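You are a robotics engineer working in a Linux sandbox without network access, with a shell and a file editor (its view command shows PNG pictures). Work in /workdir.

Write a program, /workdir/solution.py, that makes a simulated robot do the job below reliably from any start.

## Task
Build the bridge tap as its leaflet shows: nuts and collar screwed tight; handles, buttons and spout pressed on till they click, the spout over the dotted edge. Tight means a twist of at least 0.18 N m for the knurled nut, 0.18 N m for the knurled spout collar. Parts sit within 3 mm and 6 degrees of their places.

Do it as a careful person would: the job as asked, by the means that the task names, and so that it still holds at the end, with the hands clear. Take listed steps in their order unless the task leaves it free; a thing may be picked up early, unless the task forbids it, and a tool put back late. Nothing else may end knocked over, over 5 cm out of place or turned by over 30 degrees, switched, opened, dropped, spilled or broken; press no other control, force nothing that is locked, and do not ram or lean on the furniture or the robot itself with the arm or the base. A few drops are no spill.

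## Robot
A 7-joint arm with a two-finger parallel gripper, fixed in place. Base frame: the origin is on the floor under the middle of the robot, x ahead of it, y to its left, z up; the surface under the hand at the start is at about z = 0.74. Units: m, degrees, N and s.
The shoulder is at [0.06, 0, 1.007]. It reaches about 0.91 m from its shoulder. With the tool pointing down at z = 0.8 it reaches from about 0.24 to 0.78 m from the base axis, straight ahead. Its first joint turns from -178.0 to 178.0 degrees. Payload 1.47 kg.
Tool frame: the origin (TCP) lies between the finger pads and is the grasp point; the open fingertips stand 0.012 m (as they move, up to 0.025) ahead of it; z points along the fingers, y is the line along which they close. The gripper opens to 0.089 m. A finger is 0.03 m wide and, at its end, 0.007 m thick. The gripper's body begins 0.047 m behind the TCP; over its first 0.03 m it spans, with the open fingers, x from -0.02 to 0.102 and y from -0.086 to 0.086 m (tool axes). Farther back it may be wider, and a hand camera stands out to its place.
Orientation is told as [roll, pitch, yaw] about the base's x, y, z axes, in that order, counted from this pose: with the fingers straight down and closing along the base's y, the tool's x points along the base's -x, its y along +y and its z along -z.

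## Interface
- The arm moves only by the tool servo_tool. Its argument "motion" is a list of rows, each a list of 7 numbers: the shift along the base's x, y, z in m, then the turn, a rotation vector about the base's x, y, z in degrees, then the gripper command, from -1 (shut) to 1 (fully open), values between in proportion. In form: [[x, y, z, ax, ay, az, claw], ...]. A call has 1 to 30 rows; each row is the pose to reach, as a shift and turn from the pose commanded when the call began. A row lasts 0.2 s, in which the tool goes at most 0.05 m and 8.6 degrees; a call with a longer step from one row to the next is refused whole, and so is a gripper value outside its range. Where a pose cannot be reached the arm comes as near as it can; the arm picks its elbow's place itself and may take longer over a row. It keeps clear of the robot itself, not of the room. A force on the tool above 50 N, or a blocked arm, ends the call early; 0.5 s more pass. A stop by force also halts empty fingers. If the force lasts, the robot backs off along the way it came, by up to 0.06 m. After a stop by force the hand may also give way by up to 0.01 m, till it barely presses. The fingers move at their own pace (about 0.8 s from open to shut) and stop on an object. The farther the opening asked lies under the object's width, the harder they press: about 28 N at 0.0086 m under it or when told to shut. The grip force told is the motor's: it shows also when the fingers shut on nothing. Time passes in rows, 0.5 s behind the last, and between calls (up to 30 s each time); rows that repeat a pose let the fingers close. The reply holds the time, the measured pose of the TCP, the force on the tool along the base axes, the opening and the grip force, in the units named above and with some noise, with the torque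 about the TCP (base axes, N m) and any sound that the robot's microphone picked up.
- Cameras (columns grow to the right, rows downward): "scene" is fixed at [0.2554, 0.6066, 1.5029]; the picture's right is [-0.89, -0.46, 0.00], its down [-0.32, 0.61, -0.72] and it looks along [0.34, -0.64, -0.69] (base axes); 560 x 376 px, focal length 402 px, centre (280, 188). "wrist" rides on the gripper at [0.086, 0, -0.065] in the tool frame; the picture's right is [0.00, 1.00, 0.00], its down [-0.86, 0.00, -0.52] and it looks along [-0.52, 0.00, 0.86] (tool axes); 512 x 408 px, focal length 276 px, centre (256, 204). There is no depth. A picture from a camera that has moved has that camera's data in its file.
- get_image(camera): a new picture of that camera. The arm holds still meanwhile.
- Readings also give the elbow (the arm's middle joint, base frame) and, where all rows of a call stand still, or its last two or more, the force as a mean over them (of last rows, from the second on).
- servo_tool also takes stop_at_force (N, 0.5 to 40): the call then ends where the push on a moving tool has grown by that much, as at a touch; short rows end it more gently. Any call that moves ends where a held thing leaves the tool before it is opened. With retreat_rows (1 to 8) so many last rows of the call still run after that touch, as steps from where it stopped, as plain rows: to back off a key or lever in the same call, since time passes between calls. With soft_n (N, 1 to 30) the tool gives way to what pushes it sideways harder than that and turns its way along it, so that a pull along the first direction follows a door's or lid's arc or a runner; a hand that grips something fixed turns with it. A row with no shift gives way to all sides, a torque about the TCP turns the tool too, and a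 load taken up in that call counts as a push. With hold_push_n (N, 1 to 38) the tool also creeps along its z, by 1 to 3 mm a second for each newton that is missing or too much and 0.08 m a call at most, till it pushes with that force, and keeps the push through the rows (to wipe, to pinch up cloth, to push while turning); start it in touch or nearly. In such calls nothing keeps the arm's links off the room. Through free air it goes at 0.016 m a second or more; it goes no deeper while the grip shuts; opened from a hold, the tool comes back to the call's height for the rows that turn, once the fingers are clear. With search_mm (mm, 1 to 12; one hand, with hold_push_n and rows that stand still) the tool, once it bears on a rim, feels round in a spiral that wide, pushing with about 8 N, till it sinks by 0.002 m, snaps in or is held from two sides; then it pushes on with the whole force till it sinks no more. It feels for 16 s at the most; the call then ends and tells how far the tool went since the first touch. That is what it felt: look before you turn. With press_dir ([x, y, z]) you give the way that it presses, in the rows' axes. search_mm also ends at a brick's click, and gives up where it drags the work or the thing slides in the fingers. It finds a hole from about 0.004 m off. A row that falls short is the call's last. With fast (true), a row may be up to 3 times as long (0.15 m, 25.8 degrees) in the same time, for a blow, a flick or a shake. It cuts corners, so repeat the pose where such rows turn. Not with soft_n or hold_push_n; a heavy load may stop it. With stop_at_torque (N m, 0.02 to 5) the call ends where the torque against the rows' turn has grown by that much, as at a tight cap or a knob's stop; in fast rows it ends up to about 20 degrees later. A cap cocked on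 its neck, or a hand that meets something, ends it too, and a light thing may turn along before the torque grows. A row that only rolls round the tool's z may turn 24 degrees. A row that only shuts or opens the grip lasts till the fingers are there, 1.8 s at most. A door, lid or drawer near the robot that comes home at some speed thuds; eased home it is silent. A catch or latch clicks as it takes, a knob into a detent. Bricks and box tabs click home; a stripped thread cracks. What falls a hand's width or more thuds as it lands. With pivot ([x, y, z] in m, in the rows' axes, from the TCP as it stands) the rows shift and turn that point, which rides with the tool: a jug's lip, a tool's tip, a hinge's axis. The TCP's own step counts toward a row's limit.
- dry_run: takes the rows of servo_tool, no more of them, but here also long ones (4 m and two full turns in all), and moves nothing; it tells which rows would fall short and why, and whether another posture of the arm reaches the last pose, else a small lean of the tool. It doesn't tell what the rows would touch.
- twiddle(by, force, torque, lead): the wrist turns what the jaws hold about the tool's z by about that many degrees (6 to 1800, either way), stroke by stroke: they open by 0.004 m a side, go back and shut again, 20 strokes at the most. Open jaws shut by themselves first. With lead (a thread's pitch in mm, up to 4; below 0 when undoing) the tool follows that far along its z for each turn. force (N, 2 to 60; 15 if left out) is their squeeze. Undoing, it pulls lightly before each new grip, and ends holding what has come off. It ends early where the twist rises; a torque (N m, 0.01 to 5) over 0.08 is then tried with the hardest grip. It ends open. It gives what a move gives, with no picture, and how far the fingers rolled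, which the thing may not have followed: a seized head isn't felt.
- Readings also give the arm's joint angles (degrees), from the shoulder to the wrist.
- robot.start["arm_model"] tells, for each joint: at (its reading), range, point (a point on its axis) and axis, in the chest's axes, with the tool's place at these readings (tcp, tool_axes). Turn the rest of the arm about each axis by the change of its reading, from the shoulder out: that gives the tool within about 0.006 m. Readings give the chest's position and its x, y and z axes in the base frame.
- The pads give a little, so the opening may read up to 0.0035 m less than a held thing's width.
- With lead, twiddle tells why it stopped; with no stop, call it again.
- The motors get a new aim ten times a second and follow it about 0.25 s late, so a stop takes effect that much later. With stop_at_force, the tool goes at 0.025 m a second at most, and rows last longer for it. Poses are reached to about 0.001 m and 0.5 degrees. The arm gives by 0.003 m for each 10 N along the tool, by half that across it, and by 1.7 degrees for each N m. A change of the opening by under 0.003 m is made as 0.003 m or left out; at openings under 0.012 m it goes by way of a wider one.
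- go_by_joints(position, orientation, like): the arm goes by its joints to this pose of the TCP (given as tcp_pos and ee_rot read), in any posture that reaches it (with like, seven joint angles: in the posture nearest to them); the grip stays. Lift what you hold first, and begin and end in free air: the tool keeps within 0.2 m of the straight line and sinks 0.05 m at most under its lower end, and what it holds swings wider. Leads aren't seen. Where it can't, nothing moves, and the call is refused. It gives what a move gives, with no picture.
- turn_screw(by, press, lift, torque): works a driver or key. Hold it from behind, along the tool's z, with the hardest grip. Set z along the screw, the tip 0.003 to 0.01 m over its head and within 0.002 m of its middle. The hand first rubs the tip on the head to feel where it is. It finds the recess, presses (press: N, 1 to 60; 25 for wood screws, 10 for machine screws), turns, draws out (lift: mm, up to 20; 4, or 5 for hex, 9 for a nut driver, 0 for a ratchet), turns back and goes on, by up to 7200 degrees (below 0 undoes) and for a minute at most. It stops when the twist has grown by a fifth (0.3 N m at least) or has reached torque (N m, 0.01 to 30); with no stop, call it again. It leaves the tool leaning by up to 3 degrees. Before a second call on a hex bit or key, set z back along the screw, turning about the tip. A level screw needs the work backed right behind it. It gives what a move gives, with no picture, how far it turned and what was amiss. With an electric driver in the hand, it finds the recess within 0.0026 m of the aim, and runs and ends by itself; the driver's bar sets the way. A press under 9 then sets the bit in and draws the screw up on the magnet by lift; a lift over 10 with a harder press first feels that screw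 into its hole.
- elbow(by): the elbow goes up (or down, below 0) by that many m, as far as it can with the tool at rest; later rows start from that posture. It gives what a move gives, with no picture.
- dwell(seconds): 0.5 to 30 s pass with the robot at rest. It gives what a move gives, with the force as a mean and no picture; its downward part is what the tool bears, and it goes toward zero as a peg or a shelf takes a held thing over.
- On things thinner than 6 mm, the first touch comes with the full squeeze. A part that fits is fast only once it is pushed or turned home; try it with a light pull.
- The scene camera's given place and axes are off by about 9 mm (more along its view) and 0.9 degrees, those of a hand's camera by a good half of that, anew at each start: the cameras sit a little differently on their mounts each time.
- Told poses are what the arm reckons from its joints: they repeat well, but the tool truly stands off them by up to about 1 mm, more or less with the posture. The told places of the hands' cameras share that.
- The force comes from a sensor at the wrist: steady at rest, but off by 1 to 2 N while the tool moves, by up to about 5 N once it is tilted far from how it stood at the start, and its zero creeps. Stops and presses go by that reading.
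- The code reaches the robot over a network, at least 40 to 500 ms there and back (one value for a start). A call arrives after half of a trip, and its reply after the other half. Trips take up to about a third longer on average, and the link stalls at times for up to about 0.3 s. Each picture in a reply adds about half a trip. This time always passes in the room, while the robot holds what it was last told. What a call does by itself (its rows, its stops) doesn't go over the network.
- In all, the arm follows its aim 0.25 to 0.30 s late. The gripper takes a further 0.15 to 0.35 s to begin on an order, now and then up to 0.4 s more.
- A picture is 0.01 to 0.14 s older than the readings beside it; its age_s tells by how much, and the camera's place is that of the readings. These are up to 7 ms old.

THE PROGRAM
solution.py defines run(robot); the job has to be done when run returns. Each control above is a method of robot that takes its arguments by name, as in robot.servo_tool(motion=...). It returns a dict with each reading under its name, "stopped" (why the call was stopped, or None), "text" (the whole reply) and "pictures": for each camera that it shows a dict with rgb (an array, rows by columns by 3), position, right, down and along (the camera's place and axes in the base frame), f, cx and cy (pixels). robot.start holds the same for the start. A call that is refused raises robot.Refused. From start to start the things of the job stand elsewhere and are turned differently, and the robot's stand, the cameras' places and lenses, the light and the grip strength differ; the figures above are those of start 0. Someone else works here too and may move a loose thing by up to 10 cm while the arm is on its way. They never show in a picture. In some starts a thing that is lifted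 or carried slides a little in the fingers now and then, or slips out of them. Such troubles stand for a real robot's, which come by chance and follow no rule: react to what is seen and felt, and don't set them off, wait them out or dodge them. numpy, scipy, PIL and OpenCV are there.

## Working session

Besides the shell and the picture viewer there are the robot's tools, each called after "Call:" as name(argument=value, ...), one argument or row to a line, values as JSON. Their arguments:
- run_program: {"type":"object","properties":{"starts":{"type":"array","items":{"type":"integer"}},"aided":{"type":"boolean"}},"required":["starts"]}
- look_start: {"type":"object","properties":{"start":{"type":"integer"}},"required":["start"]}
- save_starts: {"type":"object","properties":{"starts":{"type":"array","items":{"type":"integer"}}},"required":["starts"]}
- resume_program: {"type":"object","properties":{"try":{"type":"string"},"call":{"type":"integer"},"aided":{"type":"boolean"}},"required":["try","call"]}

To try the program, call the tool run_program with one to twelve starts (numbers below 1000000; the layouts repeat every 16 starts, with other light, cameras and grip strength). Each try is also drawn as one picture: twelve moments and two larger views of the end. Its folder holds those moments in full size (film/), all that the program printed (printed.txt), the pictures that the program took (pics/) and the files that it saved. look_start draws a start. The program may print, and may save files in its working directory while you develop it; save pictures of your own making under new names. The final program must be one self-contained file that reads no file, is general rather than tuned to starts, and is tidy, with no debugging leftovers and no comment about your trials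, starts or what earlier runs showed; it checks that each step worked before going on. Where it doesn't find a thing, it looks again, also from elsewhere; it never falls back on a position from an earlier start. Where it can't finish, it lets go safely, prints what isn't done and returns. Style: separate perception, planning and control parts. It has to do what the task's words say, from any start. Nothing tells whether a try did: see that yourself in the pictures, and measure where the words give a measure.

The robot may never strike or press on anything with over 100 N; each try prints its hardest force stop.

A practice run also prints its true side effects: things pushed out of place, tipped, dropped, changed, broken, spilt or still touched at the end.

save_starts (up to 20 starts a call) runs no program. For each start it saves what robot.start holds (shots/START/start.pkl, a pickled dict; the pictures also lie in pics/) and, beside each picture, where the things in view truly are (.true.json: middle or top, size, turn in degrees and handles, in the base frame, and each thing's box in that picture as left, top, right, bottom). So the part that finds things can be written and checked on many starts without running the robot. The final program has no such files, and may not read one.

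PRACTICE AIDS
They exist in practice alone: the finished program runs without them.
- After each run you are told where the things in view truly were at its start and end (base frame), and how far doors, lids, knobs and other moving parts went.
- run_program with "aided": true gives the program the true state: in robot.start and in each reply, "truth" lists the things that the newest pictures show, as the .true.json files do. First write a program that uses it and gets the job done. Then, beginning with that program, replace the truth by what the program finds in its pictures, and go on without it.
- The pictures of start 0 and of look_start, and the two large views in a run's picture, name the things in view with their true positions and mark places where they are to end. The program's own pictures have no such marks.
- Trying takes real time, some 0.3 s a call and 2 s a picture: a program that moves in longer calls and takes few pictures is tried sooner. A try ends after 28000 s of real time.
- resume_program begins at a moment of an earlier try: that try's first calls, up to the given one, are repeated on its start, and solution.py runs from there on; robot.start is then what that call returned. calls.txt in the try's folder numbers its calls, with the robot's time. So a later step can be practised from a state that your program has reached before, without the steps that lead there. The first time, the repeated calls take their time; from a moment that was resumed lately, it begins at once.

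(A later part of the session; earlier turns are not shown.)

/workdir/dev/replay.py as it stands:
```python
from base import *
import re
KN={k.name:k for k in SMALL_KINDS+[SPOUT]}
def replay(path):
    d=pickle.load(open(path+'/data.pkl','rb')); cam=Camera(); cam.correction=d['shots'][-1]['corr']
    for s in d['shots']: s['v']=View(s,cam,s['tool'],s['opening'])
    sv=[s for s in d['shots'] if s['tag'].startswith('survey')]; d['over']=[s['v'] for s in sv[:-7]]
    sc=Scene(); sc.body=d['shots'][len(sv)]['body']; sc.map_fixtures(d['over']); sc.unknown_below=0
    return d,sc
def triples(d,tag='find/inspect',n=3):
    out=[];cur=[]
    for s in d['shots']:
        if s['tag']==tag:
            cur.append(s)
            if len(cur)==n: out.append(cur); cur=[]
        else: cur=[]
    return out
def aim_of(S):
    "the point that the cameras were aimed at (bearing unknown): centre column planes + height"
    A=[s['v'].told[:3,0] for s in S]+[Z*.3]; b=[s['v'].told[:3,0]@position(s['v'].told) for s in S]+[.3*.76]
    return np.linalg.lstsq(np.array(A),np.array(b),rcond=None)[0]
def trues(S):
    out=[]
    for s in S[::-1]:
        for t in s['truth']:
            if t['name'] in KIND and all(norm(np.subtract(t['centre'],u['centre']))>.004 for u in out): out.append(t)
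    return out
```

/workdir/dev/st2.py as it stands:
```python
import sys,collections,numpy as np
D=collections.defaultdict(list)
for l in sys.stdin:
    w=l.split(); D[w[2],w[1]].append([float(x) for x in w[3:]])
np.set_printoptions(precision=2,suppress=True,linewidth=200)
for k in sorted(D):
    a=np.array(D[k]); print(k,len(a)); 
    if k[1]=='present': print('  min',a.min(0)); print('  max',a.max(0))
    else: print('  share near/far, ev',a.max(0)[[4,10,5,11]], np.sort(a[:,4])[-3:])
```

```bash
cd /workdir/dev; ls ../runs/021*/data.pkl;  OMP_NUM_THREADS=1 python3 t_x.py 73 79 > /tmp/x3.txt 2>&1; cat /tmp/x[123].txt | grep -E '^[0-9]' > /tmp/x.txt; python3 st2.py < /tmp/x.txt
```

```text
../runs/021_start64/data.pkl
../runs/021_start65/data.pkl
../runs/021_start67/data.pkl
../runs/021_start69/data.pkl
../runs/021_start72/data.pkl
../runs/021_start73/data.pkl
../runs/021_start75/data.pkl
../runs/021_start76/data.pkl
../runs/021_start77/data.pkl
../runs/021_start79/data.pkl
('bush', 'absent') 10
  share near/far, ev [  0.36   0.6  -21.    26.  ] [0.27 0.28 0.36]
('bush', 'present') 8
  min [ 0.1  -0.5   0.1   0.    0.36 69.    0.4  -1.4   1.1   0.    0.47 76.  ]
  max [ 0.7   0.3   1.    0.    0.71 95.    1.1   0.2   9.1   0.    0.71 96.  ]
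('button', 'absent') 16
  share near/far, ev [  0.43   0.53 -22.   -15.  ] [0.41 0.42 0.43]
('button', 'present') 16
  min [ 0.1  -0.1   0.    0.    0.53 64.    0.1  -0.1   0.5   0.    0.55 73.  ]
  max [ 0.6   0.7   0.7   0.    0.78 83.    1.7   0.8   9.2   0.    0.79 84.  ]
('cartridge', 'absent') 20
  share near/far, ev [  0.31   0.35 -10.    -2.  ] [0.31 0.31 0.31]
('cartridge', 'present') 18
  min [ 0.1  -0.5   0.1   0.    0.45 49.    0.1  -1.    0.5   0.    0.47 53.  ]
  max [ 1.1   0.2   1.    0.    0.68 79.    2.6  -0.1   5.5   0.    0.67 88.  ]
('collar', 'absent') 8
  share near/far, ev [ 0.3   0.34 60.   91.  ] [0.29 0.3  0.3 ]
('collar', 'present') 6
  min [  0.1   -0.2    0.3    0.     0.69 139.     0.    -0.3    0.2    0.     0.68 145.  ]
  max [  0.6    0.1    0.7    0.     0.82 158.     0.7    0.1    1.2    0.     0.81 164.  ]
('handle', 'absent') 16
  share near/far, ev [  0.13   0.15 -43.    -6.  ] [0.12 0.13 0.13]
('handle', 'present') 16
  min [ 0.1  -0.1   0.1   0.    0.33 76.    0.2  -0.5   0.4   0.    0.36 81.  ]
  max [  0.7    0.4    1.1    1.     0.62 105.     2.4    0.7    3.9    1.5    0.61 115.  ]
('nut', 'absent') 18
  share near/far, ev [ 0.3   0.37  1.   46.  ] [0.29 0.29 0.3 ]
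('nut', 'present') 16
  min [  0.    -0.7    0.1    0.     0.67 103.     0.1   -0.7    0.1    0.     0.63 102.  ]
  max [  0.7    0.2    1.4    0.     0.87 164.     0.8    0.1    2.     0.     0.88 169.  ]
('seat', 'absent') 39
  share near/far, ev [ 0.61  0.58 21.   41.  ] [0.56 0.57 0.61]
('seat', 'present') 1
  min [ 0.8  -0.    0.1   0.    0.33 44.    2.4   4.3  25.4   0.    0.72 81.  ]
  max [ 0.8  -0.    0.1   0.    0.33 44.    2.4   4.3  25.4   0.    0.72 81.  ]
('seat_in', 'absent') 20
  share near/far, ev [0.39 0.   0.   0.  ] [0.33 0.34 0.39]
('seat_in', 'present') 20
  min [0.   0.   0.   0.   0.24 0.   0.   0.   0.   0.   0.   0.  ]
  max [0.   0.   0.   0.   0.97 0.   0.   0.   0.   0.   0.   0.  ]
('shroud', 'absent') 16
  share near/far, ev [  0.4    0.27 -51.    14.  ] [0.37 0.38 0.4 ]
('shroud', 'present') 16
  min [ 0.   -0.9   0.4   0.    0.42 56.    0.2  -1.1   1.1   0.    0.25 80.  ]
  max [  1.2    0.4    2.     0.     0.59 131.     3.     2.6   17.     0.     0.63 138.  ]
('spout', 'absent') 6
  share near/far, ev [   0.16    0.19 -162.    -12.  ] [0.13 0.15 0.16]
('spout', 'present') 4
  min [  0.1  -1.5   0.1   0.2   0.5 111.    0.1  -1.5   0.2   0.1   0.5  98. ]
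  max [  0.6   -0.9    0.2    0.9    0.61 126.     1.7   -1.1    0.5    0.5    0.6  128.  ]
```

```bash
cd /workdir/dev; grep seat_in /tmp/x.txt | awk '{print $1,$2,$8}' | sort -k2,2 -k3,3n | awk '{printf "%s:%s:%s  ",$1,substr($2,1,1),$3} END{print ""}'; grep ' seat ' /tmp/x.txt | sort -k14,14n | tail -n 4
```

```text
64:a:0.01  72:a:0.01  65:a:0.03  75:a:0.03  73:a:0.04  67:a:0.06  69:a:0.07  72:a:0.07  73:a:0.07  67:a:0.08  69:a:0.08  76:a:0.08  65:a:0.12  79:a:0.20  77:a:0.27  75:a:0.29  64:a:0.30  79:a:0.33  76:a:0.34  77:a:0.39  67:p:0.24  65:p:0.30  79:p:0.32  77:p:0.37  67:p:0.39  77:p:0.42  72:p:0.43  73:p:0.45  75:p:0.45  69:p:0.46  69:p:0.47  75:p:0.52  65:p:0.69  79:p:0.69  73:p:0.70  72:p:0.86  76:p:0.90  76:p:0.90  64:p:0.96  64:p:0.97  
69 absent seat 0.3 0.5 0.7 0.0 0.40 1 1.9 -0.1 3.7 0.0 0.48 5
65 absent seat 0.3 -0.1 1.2 0.0 0.53 15 0.5 -0.2 2.5 0.0 0.53 16
77 absent seat 0.2 0.2 2.2 0.0 0.57 9 0.3 0.2 3.5 0.0 0.58 9
67 present seat 0.8 -0.0 0.1 0.0 0.33 44 2.4 4.3 25.4 0.0 0.72 81
```

```bash
cd /workdir; grep -h -B4 -A3 "no clear way" runs/021*/log.txt | cut -c1-190 | head -50; echo ----; grep -B2 -A2 "left the tool" runs/021*/log.txt | cut -c10-200 | head -70
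```

```text
#769 1583s upright(<red button [ 686.1 -410.6  759.9] tilt 0 tton:90 bush:16>, 0.0065, ) ->  
#769 1583s restanding(<red button [ 686.1 -410.6  759.9] tilt 0 tton:90 bush:16>) -> (<g w21/35 lean 7>, [479.6 300.8 739.9] t0 y39) 
    confirm <red button [ 686.  -410.5  759.9] tilt 0 tton:90 bush:16> TRUE red index button d[-0.   0.5  0.1] tilt 0 yaw -68.0
#785 1617s grip(red button, <g w21/35 lean 7>) ->  tcp [ 679.  -409.5  780.6] w20.9 F[ 0. -1. -0.]
trying again, as there is no clear way for the arm
#795 1640s feel_down(0.0082) -> False tcp [473.6 296.  768.8] w20.9 F[ 0. -2.  1.]
#797 1645s put_down([479.6 300.8 739.8] t0 y45) ->  tcp [468.1 291.9 817.4] w35.6 F[ 0. -2. -0.]
#807 1660s inspect(<red button [479.6 300.6 748.1] tilt 0 tton:inf>) -> <red button [479.1 300.4 747.9] tilt 0 tton:82 tton:11> 
--
#498 947s upright(<valve shroud [ 537.  -346.2  765.2] tilt 0 roud:167 llar:94>, 0.0030, ) ->  
#498 947s restanding(<valve shroud [ 537.  -346.2  765.2] tilt 0 roud:167 llar:94>) -> (<g w44/58 lean 0>, [ 140.1 -509.6  739.7] t0 y-101) 
    confirm <valve shroud [ 537.  -346.3  765.3] tilt 0 roud:167 llar:94> TRUE valve shroud d[-0.   0.3 -0.3] tilt 0 yaw -72.0
#509 970s grip(valve shroud, <g w44/58 lean 0>) ->  tcp [ 536.8 -346.4  780.3] w44.0 F[-0.  0. -0.]
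trying again, as there is no clear way for the arm
#519 988s feel_down(0.0084) -> True tcp [ 140.  -510.5  768.3] w44.0 F[-1. -0.  0.]
#521 991s put_down([ 140.1 -509.6  739.7] t0 y-105) ->  tcp [ 139.9 -510.6  818.7] w58.4 F[-0.  1. -0.]
#532 1006s inspect(<valve shroud [ 140.  -510.5  753.3] tilt 0 roud:inf>) -> <valve shroud [ 140.  -510.5  753.3] tilt 0 roud:167 llar:108> 
--
mounted: valve seat (red side)
#109 164s inspect(<valve seat [ 631.4 -321.9  755.9] tilt 4 seat:105 roud:43>) -> <valve seat [ 631.6 -321.7  756.6] tilt 0 seat:98 roud:32>  cpu9
#109 164s upright(<valve seat [ 631.6 -321.7  756.6] tilt 0 seat:98 roud:32>, 0.0045, ) ->  
#109 164s restanding(<valve seat [ 631.6 -321.7  756.6] tilt 0 seat:98 roud:32>) -> (<g w24/38 lean 8>, [490.6 288.7 739.5] t0 y115) 
trying again, as there is no clear way for the arm
#128 202s inspect(<valve seat [ 631.6 -321.7  756.6] tilt 0 seat:98 roud:32>) -> <valve seat [ 631.7 -321.8  756.6] tilt 0 seat:110 roud:24> 
#128 202s upright(<valve seat [ 631.7 -321.8  756.6] tilt 0 seat:110 roud:24>, 0.0045, ) ->  
#128 202s restanding(<valve seat [ 631.7 -321.8  756.6] tilt 0 seat:110 roud:24>) -> (<g w24/38 lean 0>, [490.6 288.7 739.5] t0 y139) 
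----
start67/log.txt-#361 610s feel_down(0.0267, 0.0015) -> True tcp [642.1  39.  919.4] w7.9 F[-1.  1. -0.]
start67/log.txt-trying again, as the red cartridge won't go on
start67/log.txt:   #366 go_by_joints the held thing left the tool; the commanded pose is now the measured one [] 
start67/log.txt:while getting clear, the arm was stopped on its way: the held thing left the tool; the commanded pose is now the measured one
start67/log.txt-while getting clear, the red cartridge is not in the fingers as it should be
start67/log.txt-   REFUSED go_by_joints it found no way there; nothing moved

start73/log.txt-    confirm <knurled nut [665.4 260.  758.7] tilt 0  nut:218 bush:-10> TRUE knurled nut d[-0.4  0.  -0.7] tilt 0 yaw -52.0
start73/log.txt-#364 760s grip(knurled nut, <g w37/51 lean 0>) ->  tcp [665.7 259.9 778.2] w36.7 F[0. 0. 0.]
start73/log.txt:   #366 servo_tool stopped in row 6: the held thing left the tool; the commanded pose is now the measured one [] 
start73/log.txt:trying again, as a straight move fell short: stopped in row 6: the held thing left the tool; the commanded pose is now the measured one
start73/log.txt-while getting clear, the knurled nut is not in the fingers as it should be
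start73/log.txt-#378 779s search_below(<knurled nut [666.1 259.9 801.1] tilt 0 >) ->  

start73/log.txt-    confirm <valve shroud [461.9 329.6 753.7] tilt 0 roud:143 llar:96> TRUE valve shroud d[ 0.1 -0.6 -0.7] tilt 0 yaw 123.0
start73/log.txt-#480 1062s grip(valve shroud, <g w44/58 lean 0>) ->  tcp [462.2 329.8 766.9] w42.8 F[1. 1. 2.]
start73/log.txt:   #482 servo_tool stopped in row 8: the held thing left the tool; the commanded pose is now the measured one [] 
start73/log.txt:trying again, as a straight move fell short: stopped in row 8: the held thing left the tool; the commanded pose is now the measured one
start73/log.txt-while getting clear, the valve shroud is not in the fingers as it should be
start73/log.txt-#494 1083s search_below(<valve shroud [461.4 329.1 803.5] tilt 0 >) ->  
```

```bash
cd /workdir; cat dev/t_plan.py; cat dev/sm.py; grep -h -A9 "hover_over(spout (" runs/021*/log.txt | cut -c1-170 | head -50
```

```text
from base import *
import os
TIPS={SEAT:4.5,RED_CARTRIDGE:32,BLUE_CARTRIDGE:32,NUT:2,SHROUD:3,HANDLE:23,RED_BUTTON:6,BLUE_BUTTON:6,BUSH:6,COLLAR:8}
def scene_of(l):
    d,cam=calibrated(l); V=views(d,cam,'high'); sc=Scene(); sc.body=d['body']; sc.map_fixtures(V); sc.unknown_below=0; f=f'/workdir/v/parts{l}.pkl'
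    if not os.path.exists(f):
        out=[]
        for i,t in enumerate(d['parts']):
            k=KIND[t['name']]; W=[v for v,s in zip(views(d,cam,f'close {i} '),[s for s in d['shots'] if s['tag'].startswith(f'close {i} ')]) if truth_at(s,t)]
            if len(W)<2:
                c=np.array(t['centre']); W=sorted([View(s,cam,s['tool'],s['opening']) for s in d['shots'] if truth_at(s,t)],key=lambda v:norm(position(v.pose)-c)); W=[v for v in W if v.shows(c[None],sc.fixtures())[0]][:3]
            p=Part(k,recognise(k,W,np.array(t['centre']),sc.ground())[0]); sc.refine(p,W); out.append((t['name'],p.pose,t['tilt']))
        pickle.dump(out,open(f,'wb'))
    for n,P,t in pickle.load(open(f,'rb')): sc.loose.append(Part(KIND[n],P)); sc.loose[-1].true_tilt=t
    return d,sc
if __name__=='__main__':
  for l in map(int,sys.argv[1:]):
    d,sc=scene_of(l); kin=Kinematics(d['start']); gp=GraspPlanner(Pathfinder(kin,sc)); J=np.zeros(7); print('layout',l)
    for k in SMALL_KINDS:
        for p in [p for p in sc.loose if p.kind is k]:
            t0=time.time(); msg=''
            for it in range(4):
                g=gp.upright(p,TIPS[k]*MM,J) if p.stands else None
                if g: msg+=' direct'+' TIGHT'*bool(g.opening-g.width<.01); break
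                msg+=' [tilt %.0f R %.2f'%(tilt_of(p.pose),norm((p.middle-kin.shoulder)[:2])); r=gp.restanding(p)
                if r is None and sc.loose[0].kind is SPOUT and sc.loose[0].pose[2,3]>0: msg+=' SPOUT AWAY'; r=gp.restanding(sc.loose[0]); msg+=str(r and (position(inverse(sc.board)@r[1]).round(2),lean_of(r[0].pose).round(),position(r[0].pose))); sc.loose[0].pose=r[1]; r=gp.restanding(p)
                if r is None: msg+=' FAIL]'; break
                g,pl=r; loc=apply(inverse(g.pose),k.shape.middle[None])[0]
                msg+=' w%.0f gap%.0f pick %.0f place %.0f ->%.0f aloft %.0f mid(%.0f,%.0f)]'%(g.width*1e3,(g.opening-g.width)*1e3,180-tilt_of(p.pose@g.pose),180-tilt_of(pl@g.pose),tilt_of(pl),gap_under(k,pl[None],sc.ground())[0]*1e3,loc[0]*1e3,(tip_reach(g.width)-loc[2])*1e3)
                tl=tilt_of(pl); rt=0 if tl<20 else 90 if abs(tl-90)<20 else tl
                pl=placed_at(turn_by(unit(np.cross(axis_of(pl),Z)+1e-9*X)*(tl-rt))@pl,position(pl)); p.pose=shift(z=-gap_under(k,pl[None],sc.ground())[0])@pl
            if 'AWAY' in msg or 'FAIL' in msg or time.time()-t0>3: print('  ',k.name,'(%.0f)'%p.true_tilt,msg,'%.1fs'%(time.time()-t0))
            sc.loose.remove(p)
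    t0=time.time(); p=sc.loose[0];  pl=sc.body@shift(z=.095)@turn(Z,180)
    sc.mounted=[Part(HANDLE,shift(0,y*MM,.138)) for y in(90,-90)]+[Part(COLLAR,shift(z=.114))]
    g=gp.slanted(p,pl); print('   spout',None if g is None else (position(g.pose)+axis_of(g.pose)*.02,axis_of(g.pose),g.pose[:3,0]),'%.1fs'%(time.time()-t0))
"short summary of run logs: python3 sm.py 021"
import sys,glob,re
for f in sorted(glob.glob(f'/workdir/runs/{sys.argv[1]}_start*/log.txt')):
    L=open(f).read().splitlines(); st=int(re.search(r'start(\d+)',f)[1]); print('==',st,'L%d'%(st%16))
    for i,l in enumerate(L):
        m=re.search(r'verify.*d\[(.*?)\] tilt (\d+) yaw (\S+)',l)
        if m:
            d=[float(x) for x in m[1].split()]
            if max(map(abs,d))>1.8 or int(m[2])>2: print('  ',L[i+1][:40],l[10:90])
        elif l.startswith(('trying','while','stopped','Traceback')) or 'REFUSED' in l or 'Error' in l or 'thud' in l or 'crack' in l or 'hindrance' in l: print('  ',i,l[:130])
        m=re.search(r'locate_held \[(.*?)\]',l)
        if m and max(abs(float(x)) for x in m[1].split())>1.5: print('  ',i,l[4:130])
#1104 1965s hover_over(spout (middle)) -> [639.5  18.4 962.4] t135 y90 
#1111 1982s feel_down(0.0441, 0.0015) -> True tcp [639.7  18.  961.9] w20.1 F[-1. -1. -1.]
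   #1114 servo_tool None ['heard: snap'] 
#1115 1990s press(38, 0.9504) ->  tcp [639.   18.2 960.4] w20.1 F[-0. -1. -0.] cpu11
    verify  TRUE  d[-0.5  0.7  0.5] tilt 0 yaw -90.0
mounted: spout (middle)
--
#1172 2388s hover_over(spout (middle)) -> [690.  -92.7 965. ] t135 y90 
#1180 2409s feel_down(0.0449, 0.0015) -> True tcp [690.2 -92.8 964.6] w19.9 F[-1.  1.  1.]
   #1184 servo_tool None ['heard: snap'] 
#1185 2419s press(38, 0.9530) ->  tcp [689.5 -92.8 963.4] w19.9 F[-3.  0.  1.]
    verify  TRUE  d[-1.  -0.3  0.3] tilt 0 yaw -90.0
mounted: spout (middle)
--
#1496 3294s hover_over(spout (middle)) -> [640.2 -29.6 965.3] t136 y90 
#1504 3318s feel_down(0.0437, 0.0015) -> True tcp [639.8 -29.9 965. ] w20.1 F[-1. -2. -2.]
   #1507 servo_tool None ['heard: snap'] 
#1508 3327s press(38, 0.9533) ->  tcp [639.9 -31.5 963.6] w20.1 F[-2. -4. -0.]
    verify  TRUE  d[-1.2 -1.9 -0.4] tilt 0 yaw -89.0
mounted: spout (middle)
--
#1058 1927s hover_over(spout (middle)) -> [ 640.3 -142.2  971.9] t150 y90 
#1066 1948s feel_down(0.0439, 0.0015) -> True tcp [ 639.8 -142.7  972.2] w20.0 F[ 0.  0. -2.]
   #1069 servo_tool None ['heard: snap'] 
#1070 1955s press(38, 0.9599) ->  tcp [ 638.9 -142.1  970.7] w20.0 F[-4.  1. -0.]
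    verify  TRUE  d[-1.2  0.6  0.9] tilt 0 yaw -90.0
mounted: spout (middle)
```

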